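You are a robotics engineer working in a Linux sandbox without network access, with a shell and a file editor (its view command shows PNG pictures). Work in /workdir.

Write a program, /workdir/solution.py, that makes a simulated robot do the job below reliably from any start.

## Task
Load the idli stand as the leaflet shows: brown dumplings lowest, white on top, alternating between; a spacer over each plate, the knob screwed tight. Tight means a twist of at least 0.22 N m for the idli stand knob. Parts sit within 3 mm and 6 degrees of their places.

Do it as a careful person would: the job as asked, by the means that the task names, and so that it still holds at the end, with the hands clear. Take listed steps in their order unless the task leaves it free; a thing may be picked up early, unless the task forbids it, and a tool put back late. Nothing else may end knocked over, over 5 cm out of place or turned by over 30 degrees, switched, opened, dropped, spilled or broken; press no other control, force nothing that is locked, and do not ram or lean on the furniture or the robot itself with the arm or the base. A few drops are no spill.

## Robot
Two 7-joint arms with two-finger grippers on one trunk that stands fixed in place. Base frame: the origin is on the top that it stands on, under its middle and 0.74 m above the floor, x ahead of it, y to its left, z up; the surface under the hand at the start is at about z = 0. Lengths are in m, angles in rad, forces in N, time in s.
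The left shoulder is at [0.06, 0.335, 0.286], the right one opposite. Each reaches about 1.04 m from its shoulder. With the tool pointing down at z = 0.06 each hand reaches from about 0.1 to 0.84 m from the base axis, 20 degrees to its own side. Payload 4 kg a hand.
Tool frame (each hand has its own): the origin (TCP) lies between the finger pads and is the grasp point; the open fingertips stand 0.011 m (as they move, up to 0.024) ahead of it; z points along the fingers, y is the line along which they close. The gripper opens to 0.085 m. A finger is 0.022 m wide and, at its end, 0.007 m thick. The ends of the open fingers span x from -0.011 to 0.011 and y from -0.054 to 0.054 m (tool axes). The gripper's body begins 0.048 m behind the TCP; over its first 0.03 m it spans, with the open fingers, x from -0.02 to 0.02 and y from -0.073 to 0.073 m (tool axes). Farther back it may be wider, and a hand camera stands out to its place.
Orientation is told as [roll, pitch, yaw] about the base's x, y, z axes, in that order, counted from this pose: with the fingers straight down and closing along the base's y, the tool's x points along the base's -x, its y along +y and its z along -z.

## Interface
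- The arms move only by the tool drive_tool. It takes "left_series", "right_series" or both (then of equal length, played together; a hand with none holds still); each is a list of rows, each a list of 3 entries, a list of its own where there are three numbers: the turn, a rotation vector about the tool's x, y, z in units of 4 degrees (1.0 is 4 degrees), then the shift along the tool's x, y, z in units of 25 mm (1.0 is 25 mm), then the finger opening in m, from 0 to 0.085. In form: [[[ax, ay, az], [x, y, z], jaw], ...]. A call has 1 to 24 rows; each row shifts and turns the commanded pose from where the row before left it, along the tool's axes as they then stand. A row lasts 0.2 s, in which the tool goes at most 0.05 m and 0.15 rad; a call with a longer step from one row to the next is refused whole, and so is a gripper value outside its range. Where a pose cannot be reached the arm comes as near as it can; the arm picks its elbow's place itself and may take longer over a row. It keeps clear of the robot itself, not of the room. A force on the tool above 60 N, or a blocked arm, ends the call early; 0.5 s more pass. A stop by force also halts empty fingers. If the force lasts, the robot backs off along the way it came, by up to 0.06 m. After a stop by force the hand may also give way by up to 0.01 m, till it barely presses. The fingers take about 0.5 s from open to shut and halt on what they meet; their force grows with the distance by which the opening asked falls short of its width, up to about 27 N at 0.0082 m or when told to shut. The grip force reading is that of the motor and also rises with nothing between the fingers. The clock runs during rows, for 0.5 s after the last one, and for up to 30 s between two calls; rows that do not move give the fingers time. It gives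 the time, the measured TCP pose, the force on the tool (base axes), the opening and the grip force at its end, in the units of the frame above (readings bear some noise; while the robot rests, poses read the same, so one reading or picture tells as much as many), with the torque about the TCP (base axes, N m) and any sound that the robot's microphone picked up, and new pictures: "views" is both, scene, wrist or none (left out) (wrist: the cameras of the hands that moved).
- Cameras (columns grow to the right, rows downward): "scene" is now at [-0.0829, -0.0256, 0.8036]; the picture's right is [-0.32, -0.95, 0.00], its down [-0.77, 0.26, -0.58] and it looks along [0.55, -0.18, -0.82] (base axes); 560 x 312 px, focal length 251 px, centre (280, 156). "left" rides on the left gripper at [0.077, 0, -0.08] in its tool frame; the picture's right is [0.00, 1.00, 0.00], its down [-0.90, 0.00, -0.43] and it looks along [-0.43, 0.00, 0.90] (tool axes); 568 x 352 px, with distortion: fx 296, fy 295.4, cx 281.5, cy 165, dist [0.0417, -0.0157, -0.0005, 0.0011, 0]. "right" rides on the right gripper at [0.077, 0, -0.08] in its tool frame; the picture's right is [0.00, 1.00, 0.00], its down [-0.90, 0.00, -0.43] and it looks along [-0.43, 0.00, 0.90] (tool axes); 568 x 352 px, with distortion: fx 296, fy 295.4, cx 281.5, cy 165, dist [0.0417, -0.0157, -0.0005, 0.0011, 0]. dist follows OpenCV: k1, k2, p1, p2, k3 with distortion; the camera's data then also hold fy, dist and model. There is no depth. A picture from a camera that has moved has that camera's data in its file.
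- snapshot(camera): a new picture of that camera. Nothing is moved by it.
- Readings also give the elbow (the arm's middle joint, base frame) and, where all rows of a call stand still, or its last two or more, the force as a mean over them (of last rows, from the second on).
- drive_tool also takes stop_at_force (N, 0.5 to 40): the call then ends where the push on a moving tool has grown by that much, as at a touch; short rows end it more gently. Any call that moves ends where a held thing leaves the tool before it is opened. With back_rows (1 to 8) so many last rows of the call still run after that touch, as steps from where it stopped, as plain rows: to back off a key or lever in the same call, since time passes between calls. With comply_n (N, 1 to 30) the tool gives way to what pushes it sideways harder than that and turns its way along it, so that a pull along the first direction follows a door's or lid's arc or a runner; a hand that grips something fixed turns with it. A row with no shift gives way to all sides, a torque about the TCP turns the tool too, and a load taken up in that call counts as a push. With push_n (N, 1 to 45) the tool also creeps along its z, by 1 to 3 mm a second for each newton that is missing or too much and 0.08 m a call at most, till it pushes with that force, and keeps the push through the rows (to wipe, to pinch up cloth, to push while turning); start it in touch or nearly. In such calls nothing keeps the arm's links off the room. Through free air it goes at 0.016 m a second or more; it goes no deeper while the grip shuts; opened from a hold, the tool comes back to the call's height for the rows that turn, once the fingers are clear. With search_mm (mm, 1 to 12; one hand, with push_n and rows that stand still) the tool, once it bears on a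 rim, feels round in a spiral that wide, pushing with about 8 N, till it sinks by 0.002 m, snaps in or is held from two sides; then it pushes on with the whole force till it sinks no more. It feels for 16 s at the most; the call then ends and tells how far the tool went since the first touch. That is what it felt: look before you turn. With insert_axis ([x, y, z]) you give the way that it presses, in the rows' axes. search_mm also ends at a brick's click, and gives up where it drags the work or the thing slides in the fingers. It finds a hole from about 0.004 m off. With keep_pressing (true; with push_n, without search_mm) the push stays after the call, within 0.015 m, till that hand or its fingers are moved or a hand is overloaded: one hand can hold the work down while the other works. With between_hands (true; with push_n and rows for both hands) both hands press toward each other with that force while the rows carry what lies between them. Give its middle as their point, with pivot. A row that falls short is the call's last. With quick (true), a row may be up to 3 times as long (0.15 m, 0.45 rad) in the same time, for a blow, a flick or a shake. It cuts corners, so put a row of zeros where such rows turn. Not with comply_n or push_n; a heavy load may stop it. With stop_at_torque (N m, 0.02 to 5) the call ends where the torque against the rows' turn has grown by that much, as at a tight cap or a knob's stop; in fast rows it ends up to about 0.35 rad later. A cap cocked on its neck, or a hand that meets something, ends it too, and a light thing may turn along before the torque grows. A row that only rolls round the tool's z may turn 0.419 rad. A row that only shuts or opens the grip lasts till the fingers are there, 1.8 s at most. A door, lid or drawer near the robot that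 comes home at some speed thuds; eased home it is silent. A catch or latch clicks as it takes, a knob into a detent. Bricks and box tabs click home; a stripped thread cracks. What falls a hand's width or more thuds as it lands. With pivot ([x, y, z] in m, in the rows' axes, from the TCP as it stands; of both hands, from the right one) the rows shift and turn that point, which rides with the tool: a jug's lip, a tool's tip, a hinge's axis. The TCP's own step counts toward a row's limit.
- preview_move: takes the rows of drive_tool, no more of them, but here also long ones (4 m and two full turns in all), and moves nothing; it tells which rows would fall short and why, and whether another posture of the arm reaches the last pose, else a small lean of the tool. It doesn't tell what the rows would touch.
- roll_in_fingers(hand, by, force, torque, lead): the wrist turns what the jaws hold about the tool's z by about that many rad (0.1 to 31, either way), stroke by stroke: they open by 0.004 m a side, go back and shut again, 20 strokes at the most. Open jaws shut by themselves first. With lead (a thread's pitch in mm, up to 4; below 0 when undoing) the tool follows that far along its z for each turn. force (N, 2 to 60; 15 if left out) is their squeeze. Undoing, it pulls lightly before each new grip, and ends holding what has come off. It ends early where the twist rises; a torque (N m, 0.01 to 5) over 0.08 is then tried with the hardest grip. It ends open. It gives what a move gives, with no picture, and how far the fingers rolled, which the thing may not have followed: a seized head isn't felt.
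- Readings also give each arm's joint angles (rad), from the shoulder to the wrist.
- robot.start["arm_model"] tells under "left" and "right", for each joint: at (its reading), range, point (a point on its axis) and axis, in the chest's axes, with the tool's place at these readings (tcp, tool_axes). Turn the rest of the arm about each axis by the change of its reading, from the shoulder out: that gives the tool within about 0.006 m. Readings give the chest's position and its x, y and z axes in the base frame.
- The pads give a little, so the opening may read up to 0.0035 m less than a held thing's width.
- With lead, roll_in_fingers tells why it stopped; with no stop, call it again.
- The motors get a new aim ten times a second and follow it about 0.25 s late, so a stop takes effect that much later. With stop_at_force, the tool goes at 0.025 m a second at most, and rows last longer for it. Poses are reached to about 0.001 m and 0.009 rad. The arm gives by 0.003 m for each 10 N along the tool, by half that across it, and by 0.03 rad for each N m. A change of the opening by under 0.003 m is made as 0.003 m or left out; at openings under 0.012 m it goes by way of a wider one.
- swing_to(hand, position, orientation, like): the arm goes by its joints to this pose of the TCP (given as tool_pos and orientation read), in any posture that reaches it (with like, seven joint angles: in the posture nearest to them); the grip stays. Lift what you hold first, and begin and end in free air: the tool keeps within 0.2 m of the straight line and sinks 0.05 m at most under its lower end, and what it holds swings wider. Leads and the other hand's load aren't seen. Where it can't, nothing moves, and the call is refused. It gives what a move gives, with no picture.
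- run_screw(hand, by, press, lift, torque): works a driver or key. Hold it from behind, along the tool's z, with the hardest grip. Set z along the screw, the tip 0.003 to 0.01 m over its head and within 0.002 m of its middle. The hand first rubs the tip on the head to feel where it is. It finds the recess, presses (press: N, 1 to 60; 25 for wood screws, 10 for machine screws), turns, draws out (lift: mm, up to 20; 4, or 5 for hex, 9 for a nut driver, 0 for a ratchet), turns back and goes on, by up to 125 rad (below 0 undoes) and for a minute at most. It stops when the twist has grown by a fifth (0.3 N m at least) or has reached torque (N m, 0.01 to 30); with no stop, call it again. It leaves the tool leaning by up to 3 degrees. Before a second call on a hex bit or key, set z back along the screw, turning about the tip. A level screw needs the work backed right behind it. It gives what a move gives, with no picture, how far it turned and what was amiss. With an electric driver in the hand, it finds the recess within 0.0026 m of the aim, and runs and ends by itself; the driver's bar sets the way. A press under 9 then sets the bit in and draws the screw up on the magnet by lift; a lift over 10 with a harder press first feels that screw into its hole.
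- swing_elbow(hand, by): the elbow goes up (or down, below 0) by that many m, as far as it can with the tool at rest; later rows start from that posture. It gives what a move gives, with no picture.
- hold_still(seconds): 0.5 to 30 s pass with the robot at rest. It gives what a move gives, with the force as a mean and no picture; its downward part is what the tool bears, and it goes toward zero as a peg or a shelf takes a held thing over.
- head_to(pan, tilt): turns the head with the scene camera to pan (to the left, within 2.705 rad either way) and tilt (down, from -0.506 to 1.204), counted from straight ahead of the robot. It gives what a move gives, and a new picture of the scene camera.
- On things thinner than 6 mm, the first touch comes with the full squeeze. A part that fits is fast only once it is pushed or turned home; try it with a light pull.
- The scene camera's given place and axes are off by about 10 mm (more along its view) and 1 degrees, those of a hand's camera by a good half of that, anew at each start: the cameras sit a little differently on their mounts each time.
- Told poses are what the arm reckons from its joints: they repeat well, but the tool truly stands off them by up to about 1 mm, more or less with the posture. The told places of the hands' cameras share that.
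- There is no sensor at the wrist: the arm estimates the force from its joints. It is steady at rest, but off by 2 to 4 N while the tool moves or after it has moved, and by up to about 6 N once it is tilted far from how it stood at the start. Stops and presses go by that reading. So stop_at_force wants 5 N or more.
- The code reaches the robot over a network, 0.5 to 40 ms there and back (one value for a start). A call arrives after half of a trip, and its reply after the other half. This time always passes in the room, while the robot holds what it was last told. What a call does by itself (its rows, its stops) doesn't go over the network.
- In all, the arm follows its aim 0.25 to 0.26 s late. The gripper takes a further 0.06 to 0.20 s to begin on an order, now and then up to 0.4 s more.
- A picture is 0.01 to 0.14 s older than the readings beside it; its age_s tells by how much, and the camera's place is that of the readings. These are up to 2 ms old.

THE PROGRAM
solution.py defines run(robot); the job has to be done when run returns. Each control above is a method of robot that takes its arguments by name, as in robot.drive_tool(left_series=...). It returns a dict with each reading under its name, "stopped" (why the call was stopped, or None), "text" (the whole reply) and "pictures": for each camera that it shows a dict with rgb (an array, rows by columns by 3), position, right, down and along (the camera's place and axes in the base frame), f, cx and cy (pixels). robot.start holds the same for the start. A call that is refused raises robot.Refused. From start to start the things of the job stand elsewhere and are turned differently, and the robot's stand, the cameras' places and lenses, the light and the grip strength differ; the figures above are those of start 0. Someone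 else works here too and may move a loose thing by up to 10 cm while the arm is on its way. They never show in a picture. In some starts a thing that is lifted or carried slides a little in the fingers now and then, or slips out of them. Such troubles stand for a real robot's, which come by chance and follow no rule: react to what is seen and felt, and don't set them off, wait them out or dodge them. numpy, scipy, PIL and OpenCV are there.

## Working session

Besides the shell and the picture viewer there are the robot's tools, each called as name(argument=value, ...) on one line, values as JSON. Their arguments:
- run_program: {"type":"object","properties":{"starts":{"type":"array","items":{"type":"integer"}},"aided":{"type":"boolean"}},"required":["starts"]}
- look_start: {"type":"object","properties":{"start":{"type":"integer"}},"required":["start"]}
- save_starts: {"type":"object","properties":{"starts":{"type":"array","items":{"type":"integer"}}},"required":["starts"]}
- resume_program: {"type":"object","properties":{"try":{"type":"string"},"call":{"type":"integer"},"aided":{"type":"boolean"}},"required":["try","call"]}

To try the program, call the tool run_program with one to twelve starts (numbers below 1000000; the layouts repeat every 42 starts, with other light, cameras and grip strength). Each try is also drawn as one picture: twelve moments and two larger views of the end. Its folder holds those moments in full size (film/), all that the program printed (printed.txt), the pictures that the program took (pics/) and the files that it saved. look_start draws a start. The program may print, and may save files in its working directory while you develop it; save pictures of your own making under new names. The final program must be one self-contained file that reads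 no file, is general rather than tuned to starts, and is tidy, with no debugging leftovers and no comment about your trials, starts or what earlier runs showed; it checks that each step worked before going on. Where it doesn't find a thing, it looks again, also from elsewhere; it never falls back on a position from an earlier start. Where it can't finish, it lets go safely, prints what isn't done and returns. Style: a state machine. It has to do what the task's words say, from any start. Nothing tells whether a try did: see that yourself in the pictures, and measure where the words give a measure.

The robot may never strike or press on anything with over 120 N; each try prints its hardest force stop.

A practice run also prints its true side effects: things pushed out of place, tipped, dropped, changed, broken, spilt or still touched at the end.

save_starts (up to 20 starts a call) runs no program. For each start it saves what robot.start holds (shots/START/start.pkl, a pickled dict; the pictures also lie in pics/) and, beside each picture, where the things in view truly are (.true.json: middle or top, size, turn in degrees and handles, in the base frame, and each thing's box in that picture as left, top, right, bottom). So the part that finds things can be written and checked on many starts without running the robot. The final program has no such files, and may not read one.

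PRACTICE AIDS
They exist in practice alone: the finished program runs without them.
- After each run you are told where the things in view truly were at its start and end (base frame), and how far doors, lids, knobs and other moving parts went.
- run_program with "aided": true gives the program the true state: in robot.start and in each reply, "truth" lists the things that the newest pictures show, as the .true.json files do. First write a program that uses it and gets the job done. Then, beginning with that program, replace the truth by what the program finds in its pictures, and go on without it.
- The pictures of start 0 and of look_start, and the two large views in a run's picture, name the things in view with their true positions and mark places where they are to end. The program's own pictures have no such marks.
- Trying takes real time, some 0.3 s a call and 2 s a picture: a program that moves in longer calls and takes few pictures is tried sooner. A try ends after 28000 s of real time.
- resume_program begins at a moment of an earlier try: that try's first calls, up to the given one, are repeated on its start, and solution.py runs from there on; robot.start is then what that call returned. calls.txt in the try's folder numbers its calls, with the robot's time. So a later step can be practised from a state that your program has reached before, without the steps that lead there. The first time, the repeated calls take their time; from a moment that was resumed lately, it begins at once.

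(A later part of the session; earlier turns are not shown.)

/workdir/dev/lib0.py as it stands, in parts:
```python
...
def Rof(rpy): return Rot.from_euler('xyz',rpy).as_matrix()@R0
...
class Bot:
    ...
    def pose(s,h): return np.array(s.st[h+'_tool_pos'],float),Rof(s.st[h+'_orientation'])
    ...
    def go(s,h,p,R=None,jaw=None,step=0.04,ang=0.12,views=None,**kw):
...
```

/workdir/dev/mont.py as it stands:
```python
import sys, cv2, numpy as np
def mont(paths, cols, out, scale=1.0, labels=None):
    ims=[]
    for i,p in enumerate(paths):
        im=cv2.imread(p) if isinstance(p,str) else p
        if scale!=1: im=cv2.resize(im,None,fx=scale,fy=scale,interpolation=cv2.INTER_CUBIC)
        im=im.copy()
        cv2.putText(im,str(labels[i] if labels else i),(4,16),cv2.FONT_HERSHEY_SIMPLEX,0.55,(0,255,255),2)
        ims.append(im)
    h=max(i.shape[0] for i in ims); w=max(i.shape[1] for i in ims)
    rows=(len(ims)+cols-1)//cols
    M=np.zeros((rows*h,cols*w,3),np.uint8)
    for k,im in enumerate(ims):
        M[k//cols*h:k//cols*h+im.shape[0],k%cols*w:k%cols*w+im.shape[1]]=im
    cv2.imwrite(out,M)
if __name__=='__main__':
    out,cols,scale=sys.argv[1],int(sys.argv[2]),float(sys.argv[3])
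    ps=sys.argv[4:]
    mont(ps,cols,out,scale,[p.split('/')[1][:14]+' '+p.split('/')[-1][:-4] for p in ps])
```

View /workdir/dev/m1.png

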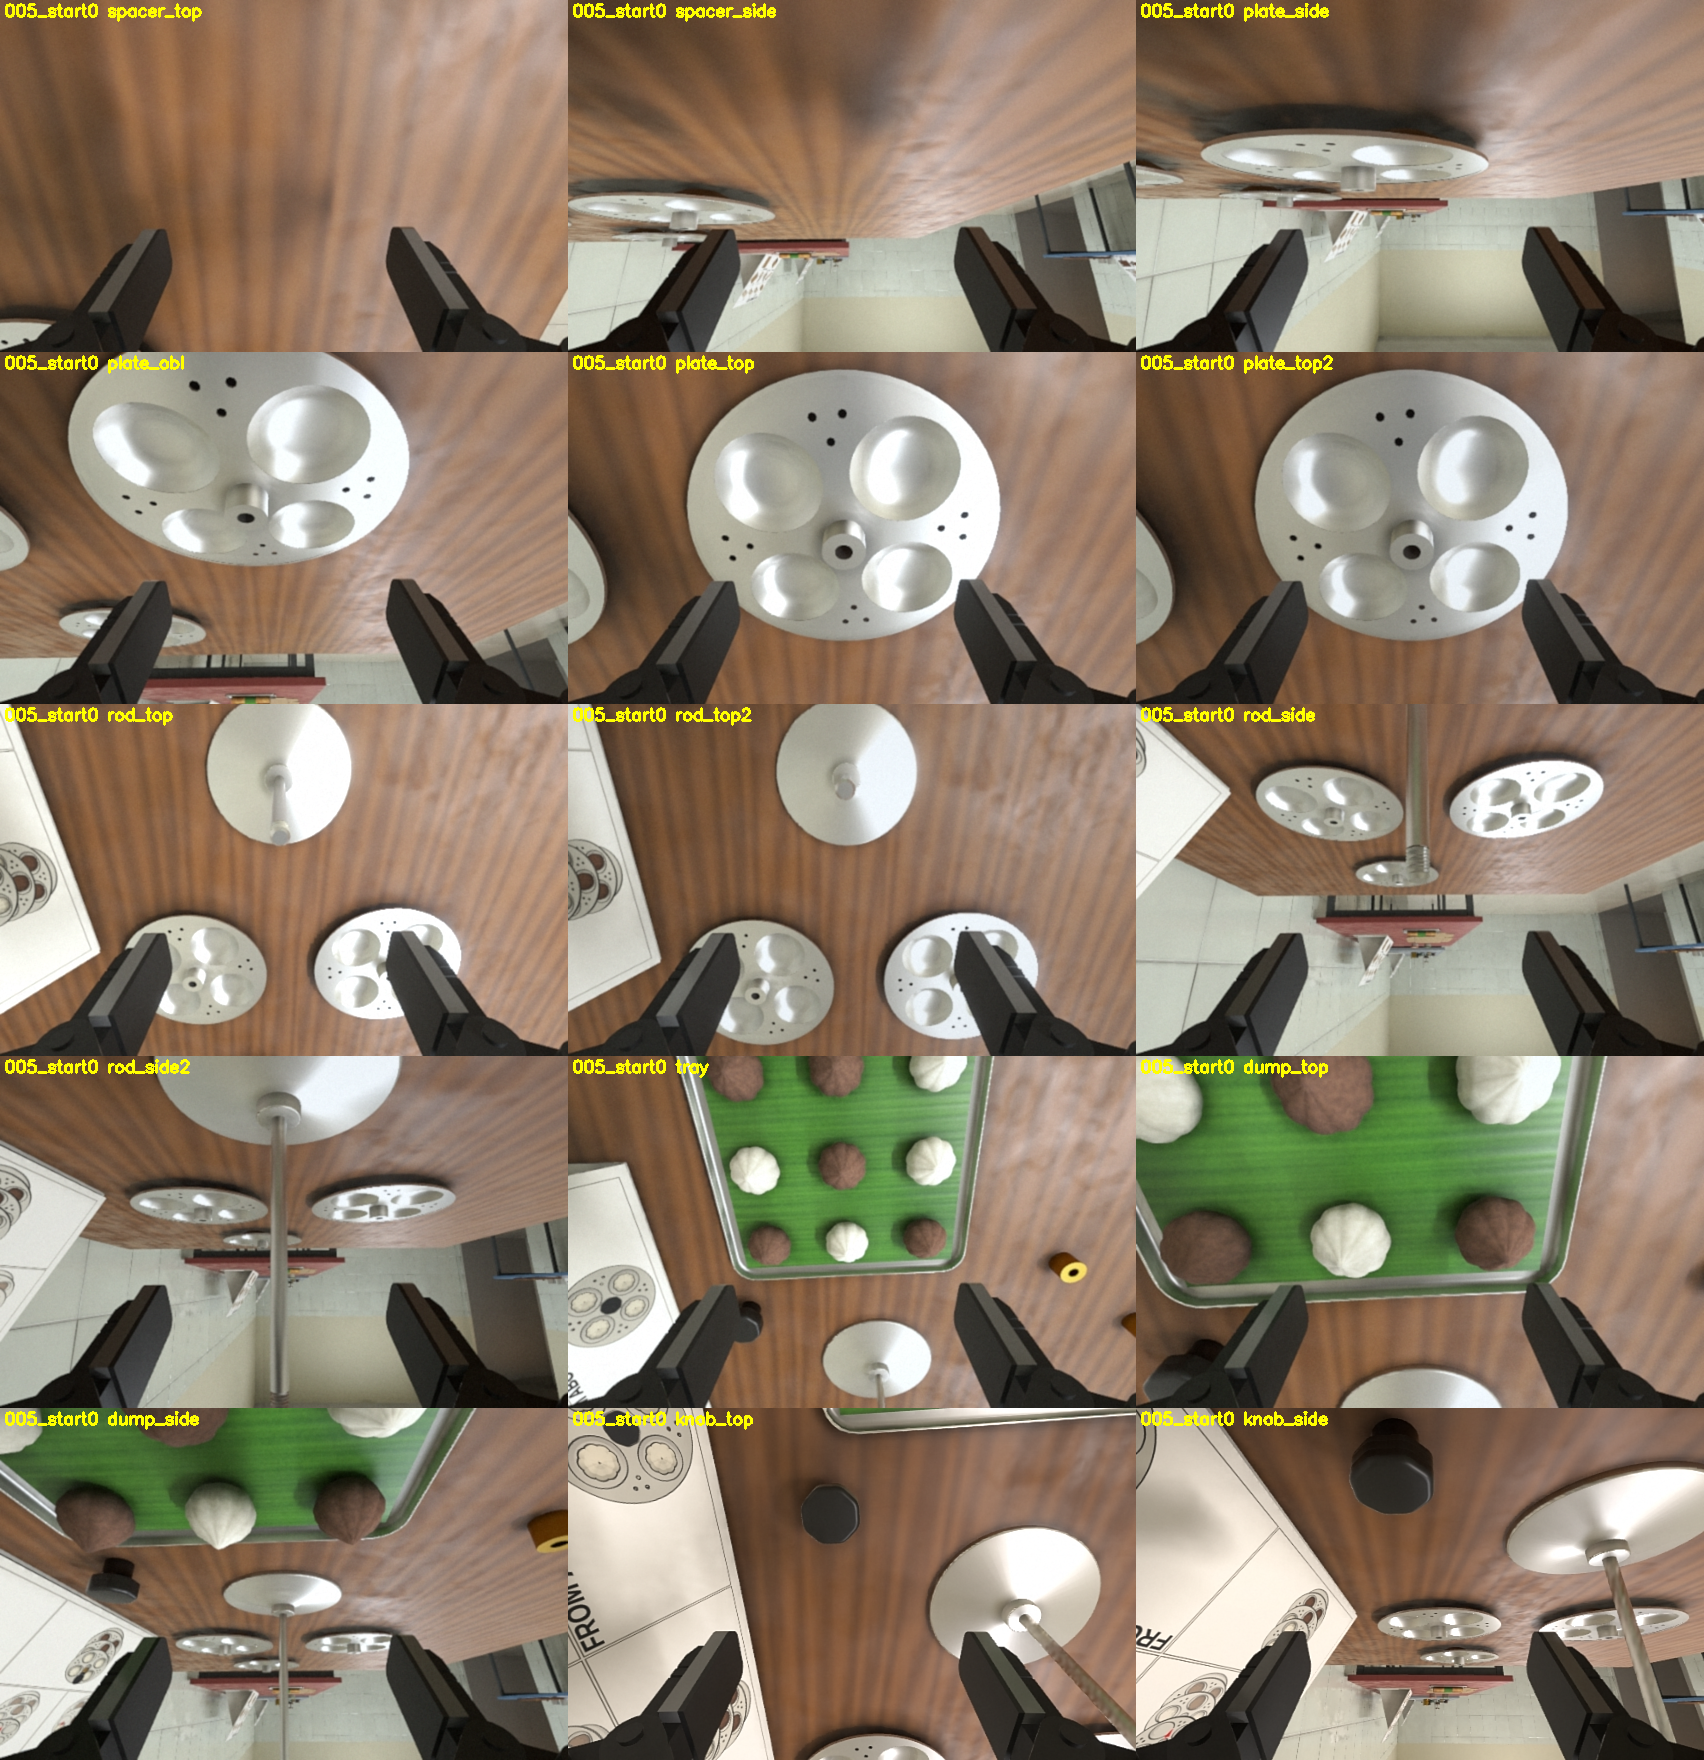

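```bash
cd /workdir; cat > dev/crop.py <<'E'
import cv2, sys
sys.path.insert(0,'/workdir/dev')
from mont import mont
def crop(p,x,y,w,h,s,gain=1.0):
    im=cv2.imread(p) if isinstance(p,str) else p
    im=cv2.copyMakeBorder(im,200,200,200,200,cv2.BORDER_CONSTANT)
    c=im[y+200:y+200+h,x+200:x+200+w]
    c=cv2.resize(cv2.convertScaleAbs(c,alpha=gain),None,fx=s,fy=s,interpolation=cv2.INTER_CUBIC)
    for u in range((x+9)//10*10,x+w,10):
        X=int((u-x+0.5)*s); cv2.line(c,(X,c.shape[0]-6),(X,c.shape[0]),(0,255,255),1)
        if u%20==0: cv2.putText(c,str(u),(X-12,c.shape[0]-8),0,0.35,(0,255,255),1)
    for v in range((y+9)//10*10,y+h,10):
        Y=int((v-y+0.5)*s); cv2.line(c,(0,Y),(6,Y),(0,255,255),1)
        if v%20==0: cv2.putText(c,str(v),(8,Y+4),0,0.35,(0,255,255),1)
    return c
E
python3 -c "
import sys; sys.path.insert(0,'dev')
from crop import *
R='runs/005_start0/'
mont([crop(R+'rod_side.png',230,100,100,80,5),crop(R+'rod_top.png',230,80,100,80,5),crop(R+'plate_side.png',175,120,100,80,5),
crop(R+'plate_top.png',225,150,100,80,5),crop(R+'knob_side.png',195,10,125,100,4,2.5),crop(R+'dump_side.png',65,130,100,80,5,2.5),
crop(R+'dump_side.png',170,70,100,80,5),crop(R+'rod_side2.png',230,15,100,80,5),crop(R+'knob_top.png',212,66,100,80,5,2.5)],3,'dev/m1.png')
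"
```

```text
(no output)
```

View /workdir/dev/m1.png

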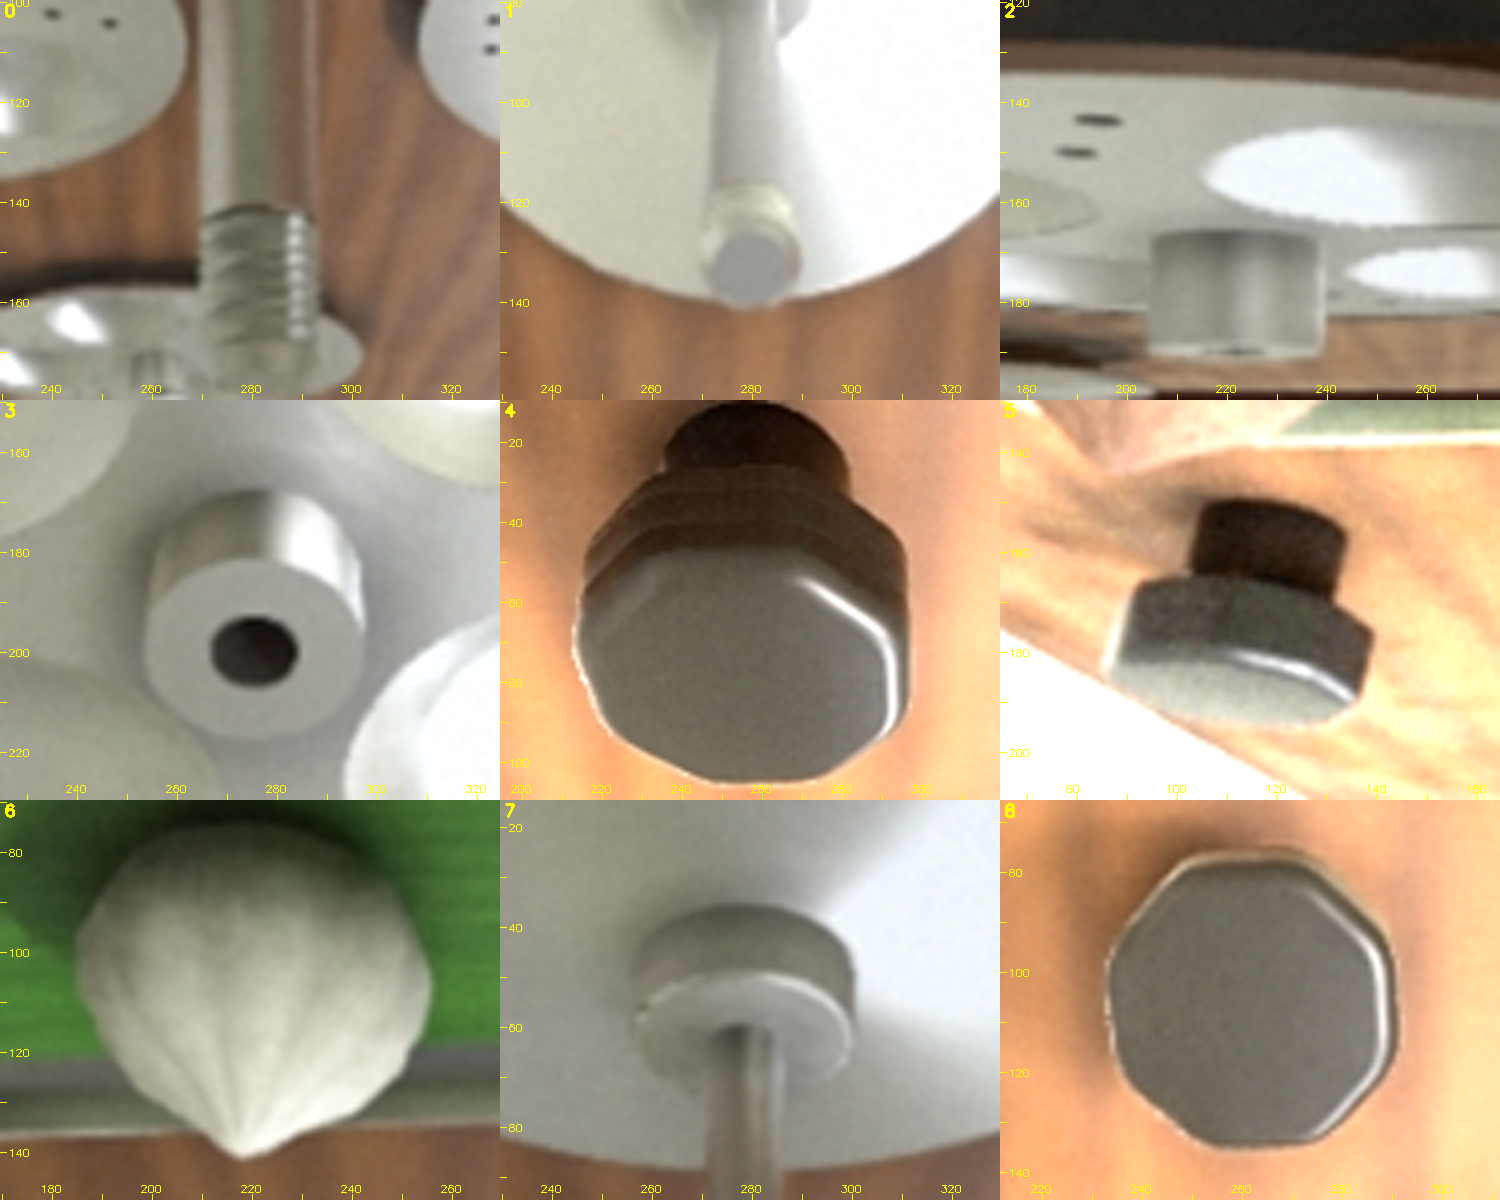

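```bash
cd /workdir; cat > dev/meas.py <<'E'
import pickle, numpy as np, cv2, sys
from scipy.spatial.transform import Rotation as Rot
from scipy.optimize import least_squares
sys.path.insert(0,'dev')
from crop import *
P=pickle.load(open('runs/005_start0/pics.pkl','rb'))
def cam(p,c):
    R=np.array([p['right'],p['down'],p['along']]).T
    return R@Rot.from_rotvec(c[:3]).as_matrix(), p['position']+R@c[3:6]
def proj(p,X,c):
    R,o=cam(p,c); q=(np.atleast_2d(X)-o)@R
    x,y=q[:,0]/q[:,2],q[:,1]/q[:,2]; k1,k2,p1,p2,k3=p['dist']; r2=x*x+y*y; g=1+k1*r2+k2*r2*r2
    return np.c_[p['f']*(x*g+2*p1*x*y+p2*(r2+2*x*x))+p['cx'],p['fy']*(y*g+p1*(r2+2*y*y)+2*p2*x*y)+p['cy']]
def dots(p):
    g=cv2.cvtColor(p['rgb'],cv2.COLOR_RGB2GRAY)
    bg=cv2.morphologyEx(g,cv2.MORPH_CLOSE,np.ones((21,21),np.uint8)).astype(float)
    d=1-g/np.maximum(bg,1)
    n,l,st,ce=cv2.connectedComponentsWithStats(((d>0.3)&(bg>130)).astype(np.uint8))
    out=[]
    for i in range(1,n):
        if 3<=st[i,4]<400:
            ys,xs=np.nonzero(l==i); w=d[ys,xs]-0.3+1e-3
            out.append([(xs*w).sum()/w.sum(),(ys*w).sum()/w.sum(),st[i,4]])
    return np.array(out)
def model(x,y,yaw,r1,r2,w,z,zh):
    pts=[]
    for k in range(4):
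        a=yaw+k*np.pi/2; u=np.array([np.cos(a),np.sin(a)]); v=np.array([-u[1],u[0]])
        for q in (r1*u,r2*u+w*v,r2*u-w*v): pts.append([x+q[0],y+q[1],z])
    pts.append([x,y,zh]); return np.array(pts)
names=['plate_top','plate_obl','plate_side','rod_top','rod_top2','rod_side']
D={n:dots(P[n]) for n in names}
x0=np.r_[np.zeros(6),0.756,0.053,np.radians(6),0.763,-0.164,np.radians(13),0.054,0.066,0.007,0.012,0.026]
def res(x,pairs):
    r=[]
    for n,k,i,uv in pairs: r+=list(proj(P[n],model(*x[6+3*k:9+3*k],*x[12:])[i],x[:6])[0]-uv)
    return np.r_[r,(x[[6,7,9,10]]-x0[[6,7,9,10]])/0.001,(x[16]-0.026)/0.001]
x=x0.copy()
for th in (14,10,5,3,2):
    pairs=[]
    for n in names:
        for k in (0,1):
            uv=proj(P[n],model(*x[6+3*k:9+3*k],*x[12:]),x[:6])
            dd=np.linalg.norm(uv[:,None]-D[n][None,:,:2],axis=2)
            for i in range(13):
                j=dd[i].argmin()
                if dd[i,j]<th and dd[:,j].argmin()==i: pairs.append((n,k,i,D[n][j,:2]))
    s=least_squares(res,x,args=(pairs,),loss='soft_l1',f_scale=0.5,x_scale=0.01); x=s.x
    print(th,len(pairs),np.sqrt(np.mean(s.fun**2)).round(3),np.degrees(x[:3]).round(2),(1000*x[3:6]).round(1),x[6:12].round(4),(1000*x[12:]).round(2))
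pickle.dump(x,open('dev/x0.pkl','wb'))
def back(n,uv,z=None,c=x[:6]):
    p=P[n]; R,o=cam(p,c)
    K=np.array([[p['f'],0,p['cx']],[0,p['fy'],p['cy']],[0,0,1]])
    q=cv2.undistortPoints(np.array(uv,float).reshape(-1,1,2),K,p['dist']).reshape(-1,2)
    d=np.c_[q,np.ones(len(q))]@R.T
    if z is None: return o,d
    return o+d*((z-o[2])/d[:,2])[:,None]
def circ(c,r,z,n=120):
    a=np.linspace(0,2*np.pi,n); return np.c_[c[0]+r*np.cos(a),c[1]+r*np.sin(a),np.full(n,z)]
if __name__=='__main__':
    zp,zh=x[15],x[16]
    print('hub',np.linalg.norm(np.diff(back('plate_top',[[253.3,197],[297.3,197]],zh),axis=0)),'hole',np.linalg.norm(np.diff(back('plate_top',[[266.5,199.5],[284.3,199.5]],zh),axis=0)))
    im=P['plate_top']['rgb'][:,:,::-1].copy(); im=cv2.resize(im,None,fx=3,fy=3,interpolation=cv2.INTER_CUBIC)
    def dr(X,col=(0,0,255)):
        for u,v in proj(P['plate_top'],X,x[:6]): cv2.circle(im,(int(3*u+1.5),int(3*v+1.5)),1,col,-1)
    dr(circ(x[6:8],0.08,zp)); dr(circ(x[6:8],0.011,zh,30)); dr(circ(x[6:8],0.011,zp,30)); dr(circ(x[6:8],0.0045,zh,20))
    for k in range(4):
        a=x[8]+np.pi/4+k*np.pi/2; dr(circ(x[6:8]+0.045*np.array([np.cos(a),np.sin(a)]),0.025,zp,60))
    cv2.imwrite('dev/m1.png',im[:950,300:1400])
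E
python3 dev/meas.py
```

```text
14 82 2.116 [-0.06  0.21  0.39] [ 1.  -0.7 -2. ] [ 0.756   0.0532  0.0992  0.7633 -0.1642  0.2183] [52.23 63.96  6.72 12.34 26.32]
10 78 0.217 [-0.06  0.29  0.39] [ 0.6 -0.8 -1.6] [ 0.7559  0.053   0.0995  0.7629 -0.164   0.2183] [52.06 63.75  6.68 12.39 26.33]
5 78 0.217 [-0.06  0.29  0.39] [ 0.6 -0.8 -1.6] [ 0.7559  0.053   0.0995  0.7629 -0.164   0.2183] [52.06 63.75  6.68 12.39 26.33]
3 78 0.217 [-0.06  0.29  0.39] [ 0.6 -0.8 -1.6] [ 0.7559  0.053   0.0995  0.7629 -0.164   0.2183] [52.06 63.75  6.68 12.39 26.33]
2 78 0.217 [-0.06  0.29  0.39] [ 0.6 -0.8 -1.6] [ 0.7559  0.053   0.0995  0.7629 -0.164   0.2183] [52.06 63.75  6.68 12.39 26.33]
hub 0.02196530403287728 hole 0.008930893315655716
```

View /workdir/dev/m1.png

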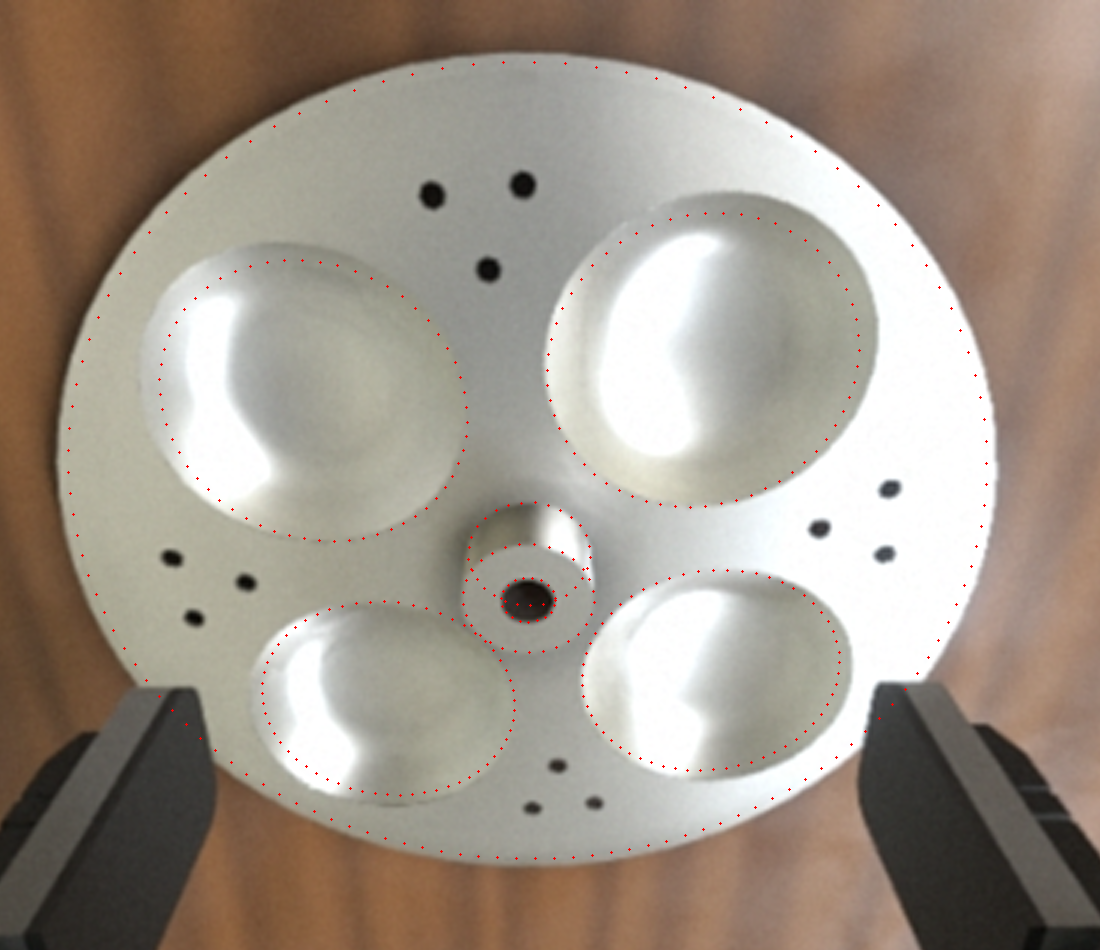

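```bash
cd /workdir; cat dev/lib0.py > solution.py; cat >> solution.py <<'E'
import pickle
def run(robot):
    b=Bot(robot); pics={}
    def snap(name,h):
        b.st=robot.hold_still(seconds=0.5)
        s=robot.snapshot(camera=h)
        pics[name]=dict(s['pictures'][h],pose=b.pose(h),other=b.pose('left'),q=b.st['left_joint angles'])
        cv2.imwrite(name+'.png',s['pictures'][h]['rgb'][:,:,::-1])
    b.go('left',[0.40,0.20,0.27],Rof([0,0,0]))
    # right camera looks along +y
    Rr=Rof([0,-1.13,np.pi/2])
    r=robot.swing_to(hand='right',position=[0.39,-0.06,0.33],orientation=[0,-1.13,np.pi/2]); b.st=r
    print('swing',r['t'],r['right_tool_pos'],r['right_orientation'],r['right_joint angles'], [k for k in r])
    snap('g_side','right')
    b.go('left',[0.40,0.20,0.27],Rof([0,0,0]),jaw=0.022); snap('g_side22','right')
    b.go('left',[0.40,0.20,0.27],Rof([0,0,np.pi/2])); snap('g_a22','right')
    b.go('left',[0.40,0.20,0.27],Rof([0,0,np.pi/2]),jaw=0.04); snap('g_a40','right')
    b.go('left',[0.40,0.20,0.27],Rof([0,0,np.pi/2]),jaw=0.085); snap('g_a85','right')
    b.go('left',[0.40,0.20,0.27],Rof([0,0,0]))
    for rows in ([[[0,0,40],[0,0,0],0.085]],[[[0,0,0],[0,0,4],0.085],[[0,0,0],[-20,0,0],0.085],[[0,0,0],[20,0,0],0.085]],[[[0,0,0],[4,0,0],0.085]],[[[0,0,0],[15,-6,8],0.085]]):
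        r=robot.preview_move(left_series=rows); print('PREVIEW',{k:v for k,v in r.items() if k!='truth'})
    def raw(d,n=1,rot=(0,0,0)):
        p0,Ra=b.pose('left')
        b.st=robot.drive_tool(left_series=[[list(rot),[x/25 for x in d],0.085]]*n)
        p1,Rb=b.pose('left'); print('raw',d,n,rot,np.round(1000*Ra.T@(p1-p0),1),np.round(Rot.from_matrix(Ra.T@Rb).as_rotvec(),4),p1,b.st['t'])
    for i in range(3): raw([0,0,0])
    for i in range(4): raw([0.3,0,0])
    for i in range(4): raw([-0.3,0,0])
    for i in range(3): raw([0,1,0])
    for i in range(3): raw([0,-1,0])
    raw([0,0,20],3); raw([0,0,0],3); raw([0,0,-20],3); raw([0,0,0],3)
    for i in range(4): raw([0,0,0],1,(0.05,0,0))
    pickle.dump(pics,open('pics.pkl','wb'))
E
```

```text
(no output)
```

run_program(starts=[22])

```text
start 22: the program ran to its end; ended at 48 s after 46 calls; force stops 0; side effects: none; picture: runs/006_start22/film.png
truly, at the start (base frame, m): idli stand foot middle [0.441, 0.159, 0.081], turned 78.0 degrees; idli plate middle [0.745, 0.066, 0.013], turned -178.0 degrees; brass spacer middle [0.515, -0.029, 0.009], turned 19.0 degrees; ragi dumpling middle [0.406, -0.028, 0.021], turned -173.0 degrees; ragi dumpling middle [0.348, -0.104, 0.021], turned -136.0 degrees; ragi dumpling middle [0.289, -0.18, 0.021], turned -99.0 degrees; ragi dumpling middle [0.204, -0.054, 0.021], turned -62.0 degrees; idli plate middle [0.684, -0.146, 0.013], turned -159.0 degrees; brass spacer middle [0.593, 0.126, 0.009], turned -103.0 degrees; ragi dumpling middle [0.424, -0.163, 0.021], turned -25.0 degrees; rice dumpling middle [0.339, -0.036, 0.021], turned 12.0 degrees; ragi dumpling middle [0.28, -0.113, 0.021], turned 49.0 degrees; rice dumpling middle [0.221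, -0.189, 0.021], turned 86.0 degrees; idli plate middle [1.002, -0.066, 0.013], turned 168.0 degrees; brass spacer middle [0.219, 0.102, 0.009], turned -108.0 degrees; rice dumpling middle [0.415, -0.095, 0.021], turned 123.0 degrees
truly, at the end (base frame, m): idli stand foot middle [0.441, 0.159, 0.081], turned 78.0 degrees; idli plate middle [0.745, 0.066, 0.013], turned -178.0 degrees; brass spacer middle [0.515, -0.029, 0.009], turned 19.0 degrees; ragi dumpling middle [0.406, -0.028, 0.021], turned -173.0 degrees; ragi dumpling middle [0.348, -0.104, 0.021], turned -136.0 degrees; ragi dumpling middle [0.289, -0.18, 0.021], turned -99.0 degrees; ragi dumpling middle [0.204, -0.054, 0.021], turned -62.0 degrees; idli plate middle [0.684, -0.146, 0.013], turned -159.0 degrees; brass spacer middle [0.593, 0.126, 0.009], turned -103.0 degrees; ragi dumpling middle [0.424, -0.163, 0.021], turned -25.0 degrees; rice dumpling middle [0.339, -0.036, 0.021], turned 12.0 degrees; ragi dumpling middle [0.28, -0.113, 0.021], turned 49.0 degrees; rice dumpling middle [0.221, -0.189, 0.021], turned 86.0 degrees; idli plate middle [1.002, -0.066, 0.013], turned 168.0 degrees; brass spacer middle [0.219, 0.102, 0.009], turned -108.0 degrees; rice dumpling middle [0.415, -0.095, 0.021], turned 123.0 degrees
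W {'stopped': None, 'text': "left hand would fall short: row 1 (row 1: the arm would meet the robot's body; short by 0.028 m and 0.0 rad; no clear posture reaches the last pose from here)", 'left hand would fall short': "row 1 (row 1: the arm would meet the robot's body; short by 0.028 m and 0.0 rad; no clear posture reaches the last pose from here)", 'pictures': {}}
raw [0, 0, 0] 1 (0, 0, 0) [ 0.  -0.1 -0.2] [ 0.     0.001 -0.004] [0.3996 0.1998 0.2701] 28.5
raw [0, 0, 0] 1 (0, 0, 0) [-0.   0.   0.1] [0. 0. 0.] [0.3996 0.1998 0.27  ] 29.3
raw [0, 0, 0] 1 (0, 0, 0) [0. 0. 0.] [0. 0. 0.] [0.3996 0.1998 0.27  ] 30.0
raw [0.3, 0, 0] 1 (0, 0, 0) [0. 0. 0.] [0. 0. 0.] [0.3996 0.1998 0.27  ] 30.7
raw [0.3, 0, 0] 1 (0, 0, 0) [0. 0. 0.] [0. 0. 0.] [0.3996 0.1998 0.27  ] 31.4
raw [0.3, 0, 0] 1 (0, 0, 0) [ 1.1 -0.2  0.1] [0. 0. 0.] [0.3985 0.1996 0.2699] 32.2
raw [0.3, 0, 0] 1 (0, 0, 0) [-0.1 -0.1 -0. ] [0. 0. 0.] [0.3986 0.1995 0.2699] 32.9
raw [-0.3, 0, 0] 1 (0, 0, 0) [0. 0. 0.] [0. 0. 0.] [0.3986 0.1995 0.2699] 33.6
raw [-0.3, 0, 0] 1 (0, 0, 0) [0. 0. 0.] [0. 0. 0.] [0.3986 0.1995 0.2699] 34.4
raw [-0.3, 0, 0] 1 (0, 0, 0) [-1.1  0.2  0.1] [0. 0. 0.] [0.3997 0.1997 0.2698] 35.1
raw [-0.3, 0, 0] 1 (0, 0, 0) [0.1 0.  0.1] [0. 0. 0.] [0.3996 0.1997 0.2697] 35.8
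raw [0, 1, 0] 1 (0, 0, 0) [ 0.2  0.9 -0.3] [0. 0. 0.] [0.3994 0.2006 0.27  ] 36.6
raw [0, 1, 0] 1 (0, 0, 0) [0.3 1.4 0. ] [0. 0. 0.] [0.3991 0.202  0.27  ] 37.3
raw [0, 1, 0] 1 (0, 0, 0) [0.1 0.7 0.1] [0. 0. 0.] [0.399  0.2027 0.2699] 38.0
raw [0, -1, 0] 1 (0, 0, 0) [-0.2 -0.8 -0.1] [-0.    -0.002 -0.   ] [0.3992 0.2019 0.27  ] 38.7
raw [0, -1, 0] 1 (0, 0, 0) [ 0.  -1.1  0. ] [0.    0.002 0.   ] [0.3992 0.2008 0.27  ] 39.5
raw [0, -1, 0] 1 (0, 0, 0) [-0.2 -1.1  0.2] [0. 0. 0.] [0.3994 0.1997 0.2698] 40.2
raw [0, 0, 20] 3 (0, 0, 0) [-0.5 -0.6 59.6] [0. 0. 0.] [0.3998 0.1991 0.2102] 41.3
raw [0, 0, 0] 3 (0, 0, 0) [-0.   0.   0.2] [0. 0. 0.] [0.3998 0.1991 0.21  ] 42.5
raw [0, 0, -20] 3 (0, 0, 0) [  0.5   1.  -60.3] [-0.    -0.002 -0.   ] [0.3994 0.2001 0.2703] 43.6
raw [0, 0, 0] 3 (0, 0, 0) [-0.1 -0.   0.6] [0.    0.002 0.   ] [0.3995 0.2001 0.2697] 44.7
raw [0, 0, 0] 1 (0.05, 0, 0) [ 0.  -0.  -0.1] [0. 0. 0.] [0.3995 0.2001 0.2698] 45.5
raw [0, 0, 0] 1 (0.05, 0, 0) [-0.   0.2  0.1] [ 0.009 -0.002  0.   ] [0.3995 0.2003 0.2697] 46.2
raw [0, 0, 0] 1 (0.05, 0, 0) [ 0.  -0.1 -0.1] [0. 0. 0.] [0.3995 0.2002 0.2698] 46.9
raw [0, 0, 0] 1 (0.05, 0, 0) [ 0.  -0.1  0.2] [ 0.008 -0.002  0.   ] [0.3995 0.2001 0.2696] 47.6
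```

```bash
cd /workdir; head -13 runs/006_start22/printed.txt | cut -c1-520; R=runs/006_start22; python3 -c "
import sys; sys.path.insert(0,'dev')
from mont import *
mont([cv2.convertScaleAbs(cv2.imread('$R/'+n+'.png')[::-1,::-1][:,130:440],alpha=1.5) for n in ['g_side22','g_a22','g_a85']],3,'dev/m1.png',1.8)"
```

```text
left go [0.4  0.2  0.27] -> [0.3997 0.1997 0.2701] [0. 0. 0.] err [-0.3 -0.3  0.1] 0.0 F [-1.1, -0.1, -0.3] w 0.0851 0.0 t 1.6
swing 11.8 [0.3902, -0.0605, 0.3296] [-0.007, -1.131, 1.581] [-0.098, 0.283, -0.077, 2.107, -1.227, 1.258, -0.799] ['stopped', 'text', 't', 'left_tool_pos', 'left_orientation', 'left_ft_force', 'left_wrist_torque', 'left_width', 'left_grasp_force', 'left_joint angles', 'left_elbow', 'right_tool_pos', 'right_orientation', 'right_ft_force', 'right_wrist_torque', 'right_width', 'right_grasp_force', 'right_joint angles', 'right_elbow', 'chest position', 'chest axes', 'head pan, tilt', 'pictures']
left go [0.4  0.2  0.27] -> [0.401  0.1998 0.2698] [0. 0. 0.] err [ 1.  -0.2 -0.2] 0.0 F [-1.1, 0.7, 0.3] w 0.0224 0.0 t 14.2
left go [0.4  0.2  0.27] -> [0.3984 0.2007 0.2694] [ 0.    -0.004  1.576] err [-1.6  0.7 -0.6] 0.0066 F [0.0, 0.6, 0.3] w 0.0224 0.0 t 18.6
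left go [0.4  0.2  0.27] -> [0.4009 0.2002 0.2705] [0.    0.005 1.565] err [0.9 0.2 0.5] 0.0077 F [-0.5, 0.8, -0.5] w 0.0403 0.1 t 21.0
left go [0.4  0.2  0.27] -> [0.3996 0.1996 0.2698] [ 0.    -0.002  1.574] err [-0.4 -0.4 -0.2] 0.0038 F [-0.5, 0.5, -0.5] w 0.0847 0.0 t 23.3
left go [0.4  0.2  0.27] -> [0.3996 0.1999 0.2699] [ 0.     0.001 -0.002] err [-0.4 -0.1 -0.1] 0.0022 F [-0.5, 0.2, 1.4] w 0.0847 0.0 t 27.7
PREVIEW {'stopped': None, 'text': 'left hand would fall short: row 1 (row 1: joint 6, 7 at its end (1 is at the shoulder); short by 0.002 m and 1.204 rad; another posture of the arm reaches the last pose)', 'left hand would fall short': 'row 1 (row 1: joint 6, 7 at its end (1 is at the shoulder); short by 0.002 m and 1.204 rad; another posture of the arm reaches the last pose)', 'pictures': {}}
PREVIEW {'stopped': None, 'text': 'left hand would fall short: row 2, 3 (row 2: joint 4 at its end (1 is at the shoulder); short by 0.141 m and 0.0 rad; another posture of the arm reaches the last pose)', 'left hand would fall short': 'row 2, 3 (row 2: joint 4 at its end (1 is at the shoulder); short by 0.141 m and 0.0 rad; another posture of the arm reaches the last pose)', 'pictures': {}}
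PREVIEW {'stopped': None, 'text': 'every row is in reach', 'every row is in reach': '', 'pictures': {}}
PREVIEW {'stopped': None, 'text': "left hand would fall short: row 1 (row 1: the arm would meet the robot's body; short by 0.028 m and 0.0 rad; no clear posture reaches the last pose from here)", 'left hand would fall short': "row 1 (row 1: the arm would meet the robot's body; short by 0.028 m and 0.0 rad; no clear posture reaches the last pose from here)", 'pictures': {}}
raw [0, 0, 0] 1 (0, 0, 0) [ 0.  -0.1 -0.2] [ 0.     0.001 -0.004] [0.3996 0.1998 0.2701] 28.5
raw [0, 0, 0] 1 (0, 0, 0) [-0.   0.   0.1] [0. 0. 0.] [0.3996 0.1998 0.27  ] 29.3
```

View /workdir/dev/m1.png

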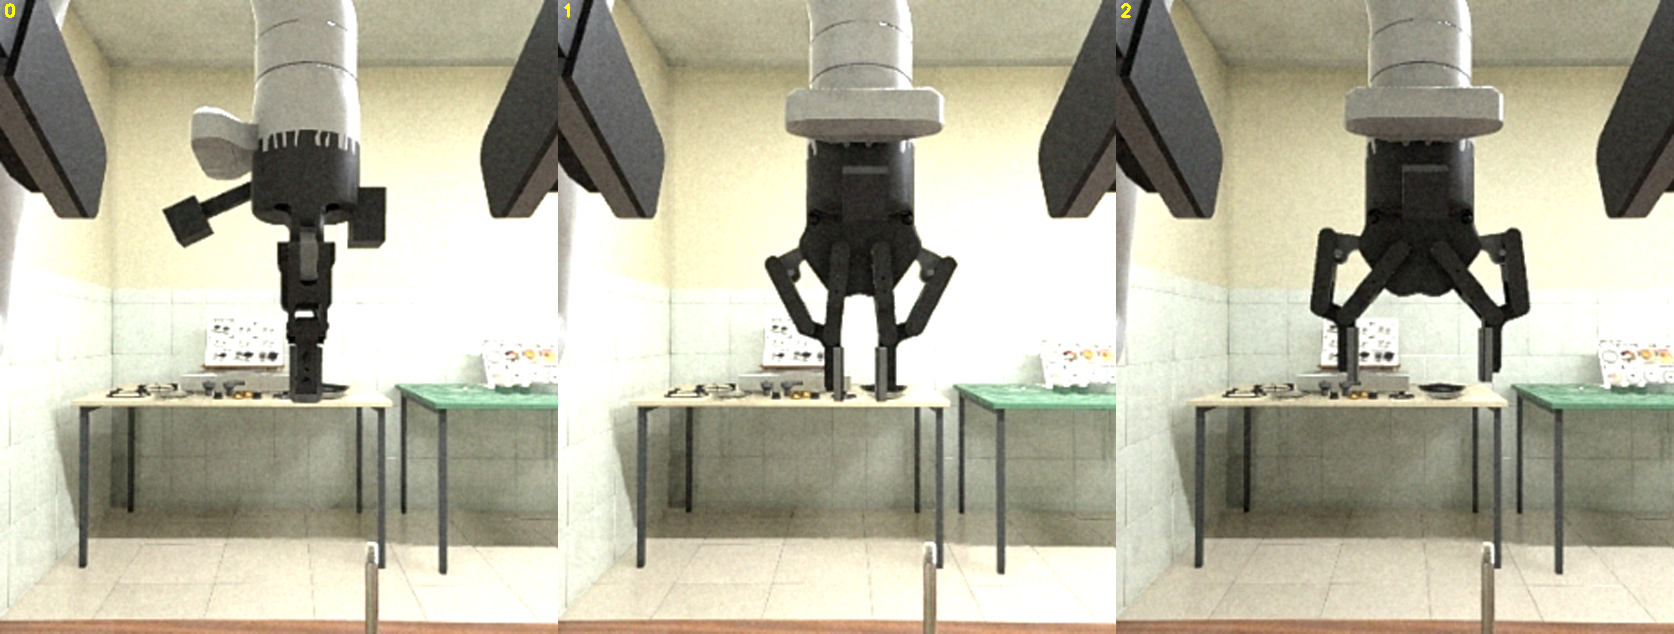

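```bash
cd /workdir; cat > dev/lib1.py <<'E'
import numpy as np, cv2, json, pickle
from scipy.spatial.transform import Rotation as Rot
R0=np.diag([-1.,1.,-1.])
def Rof(rpy): return Rot.from_euler('xyz',rpy).as_matrix()@R0
def rpy_of(R): return Rot.from_matrix(R@R0).as_euler('xyz')
def U(a): return np.array([np.cos(a),np.sin(a),0])
Z=np.array([0,0,1.])
class Bot:
    def __init__(s,robot):
        s.r=robot; s.st=robot.start; s.jaw={h:s.st[h+'_width'] if s.st[h+'_grasp_force']<3 else 0 for h in('left','right')}
        s.jaw={h:min(v,0.085) for h,v in s.jaw.items()}
        s.cmd={h:s.pose(h) for h in s.jaw}; s.pics={}
    def pose(s,h): return np.array(s.st[h+'_tool_pos'],float),Rof(s.st[h+'_orientation'])
    def rows(s,p0,Ra,p1,Rb,jaw,step=0.04,ang=0.12):
        rv=Rot.from_matrix(Ra.T@Rb).as_rotvec()
        n=max(1,int(np.ceil(max(np.linalg.norm(p1-p0)/step,np.linalg.norm(rv)/ang))))
        out=[];R=Ra
        for i in range(n):
            d=R.T@((p1-p0)/n)
            out.append([list(map(float,np.degrees(rv/n)/4)),list(map(float,d/0.025)),float(jaw)])
            R=R@Rot.from_rotvec(rv/n).as_matrix()
        return out
    def rep(s,h,tag):
        q,Rq=s.pose(h); p,R=s.cmd[h]
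        snd=[l for l in s.st['text'].split('\n') if 'sound' in l or 'hear' in l]
        print(f"{tag:8s}",h[0],q,'e',np.round(1000*(q-p),1),round(Rot.from_matrix(R.T@Rq).magnitude(),3),'F',s.st[h+'_ft_force'],'T',s.st[h+'_wrist_torque'],'w',s.st[h+'_width'],s.st[h+'_grasp_force'],'t',s.st['t'],s.st['stopped'] or '',snd or '')
    def go(s,h,p=None,R=None,jaw=None,step=0.04,ang=0.12,tag='go',still=0,**kw):
        if jaw is not None: s.jaw[h]=jaw
        p0,Ra=s.cmd[h]
        if R is None: R=Ra
        if p is None: p=p0
        p=np.array(p,float)
        rows=s.rows(p0,Ra,p,R,s.jaw[h],step,ang)+[[[0,0,0],[0,0,0],s.jaw[h]]]*still
        while rows:
            s.st=s.r.drive_tool(**{h+'_series':rows[:24]},**kw); rows=rows[24:]
            if s.st['stopped']: break
        s.cmd[h]=(p,R)
        if tag: s.rep(h,tag)
        if s.st['stopped'] or np.linalg.norm(s.pose(h)[0]-p)>0.004: s.cmd[h]=s.pose(h)
        return s.st
    def swing(s,h,p,R,like=None):
        kw={} if like is None else {'like':list(map(float,like))}
        s.st=s.r.swing_to(hand=h,position=list(map(float,p)),orientation=list(map(float,rpy_of(R))),**kw); s.cmd[h]=(np.array(p,float),R); s.rep(h,'swing')
    def snap(s,name,h):
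        r=s.r.snapshot(camera=h); s.pics[name]=dict(r['pictures'][h],pose=s.pose(h) if h!='scene' else None,truth=r.get('truth'))
        cv2.imwrite(name+'.png',r['pictures'][h]['rgb'][:,:,::-1]); pickle.dump(s.pics,open('pics.pkl','wb'))
        return r.get('truth')
def near(tr,name,xy):
    c=[t for t in tr if name in t['name']]
    return min(c,key=lambda t:np.hypot(t['centre'][0]-xy[0],t['centre'][1]-xy[1]))
E
cat dev/lib1.py > solution.py; cat >> solution.py <<'E'
def run(robot):
    b=Bot(robot); h='left'
    b.go('right',[0.30,-0.25,0.30],tag='')
    b.swing('right',[0.44,-0.08,0.12],Rof([0,-0.95,np.pi/2]))
    th=np.radians(38); a=-0.2; R=Rof([0,-th,a]); off=-0.0055*U(a)
    P=np.array([0.745,0.066,0]); S=np.array([0.441,0.159,0])
    b.go(h,P+off+0.25*Z,R,jaw=0.04,tag='')
    b.go(h,P+off+0.07*Z); b.snap('p0',h)
    b.go(h,P+off+0.0385*Z,step=0.01,stop_at_force=8)
    b.go(h,jaw=0,tag='shut'); b.snap('p1',h)
    b.go(h,P+off+0.06*Z,step=0.01,still=3); b.snap('p2',h)
    b.go(h,P+off+0.22*Z,tag='')
    b.go(h,S+off+0.22*Z,tag='')
    b.go(h,S+off+0.205*Z,step=0.01,still=3); b.snap('p3',h); t=b.snap('o3','right'); print(near(t,'plate',S),near(t,'foot',S))
    b.go(h,S+off+0.19*Z,step=0.005,stop_at_force=5); b.snap('p4',h); b.snap('o4','right')
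    b.go(h,S+off+0.08*Z,step=0.01,stop_at_force=6); b.snap('p5',h); t=b.snap('o5','right'); print(near(t,'plate',S),near(t,'foot',S))
    b.go(h,S+off+0.045*Z,step=0.003,stop_at_force=6); b.snap('p6',h); t=b.snap('o6','right'); print(near(t,'plate',S),near(t,'foot',S))
    b.go(h,jaw=0.04,tag='open')
    b.go(h,b.cmd[h][0]-0.05*U(a)+0.06*Z); t=b.snap('p7',h); print(near(t,'plate',S),near(t,'foot',S))
    b.go(h,b.cmd[h][0]+0.13*Z,tag='')
    t=b.snap('sc','scene'); P=np.array(near(t,'spacer',(0.593,0.126))['centre'])*[1,1,0]; print(P)
    b.go(h,P+off+0.24*Z,tag='')
    b.go(h,P+off+0.06*Z); b.snap('s0',h)
    b.go(h,P+off+0.028*Z,step=0.01,stop_at_force=8)
    b.go(h,jaw=0,tag='shut'); b.snap('s1',h)
    b.go(h,P+off+0.22*Z,tag='')
    b.go(h,S+off+0.22*Z,tag='')
    b.go(h,S+off+0.195*Z,step=0.01,still=3); b.snap('s3',h); t=b.snap('os3','right'); print(near(t,'spacer',S),near(t,'foot',S))
    b.go(h,S+off+0.10*Z,step=0.005,stop_at_force=6)
    b.go(h,S+off+0.06*Z,step=0.003,stop_at_force=6); b.snap('s6',h); t=b.snap('os6','right'); print(near(t,'spacer',S),near(t,'plate',S),near(t,'foot',S))
    b.go(h,jaw=0.04,tag='open')
    b.go(h,b.cmd[h][0]-0.05*U(a)+0.06*Z); t=b.snap('s7',h); print(near(t,'spacer',S),near(t,'foot',S))
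    b.go(h,b.cmd[h][0]+0.11*Z,tag='')
E
```

```text
(no output)
```

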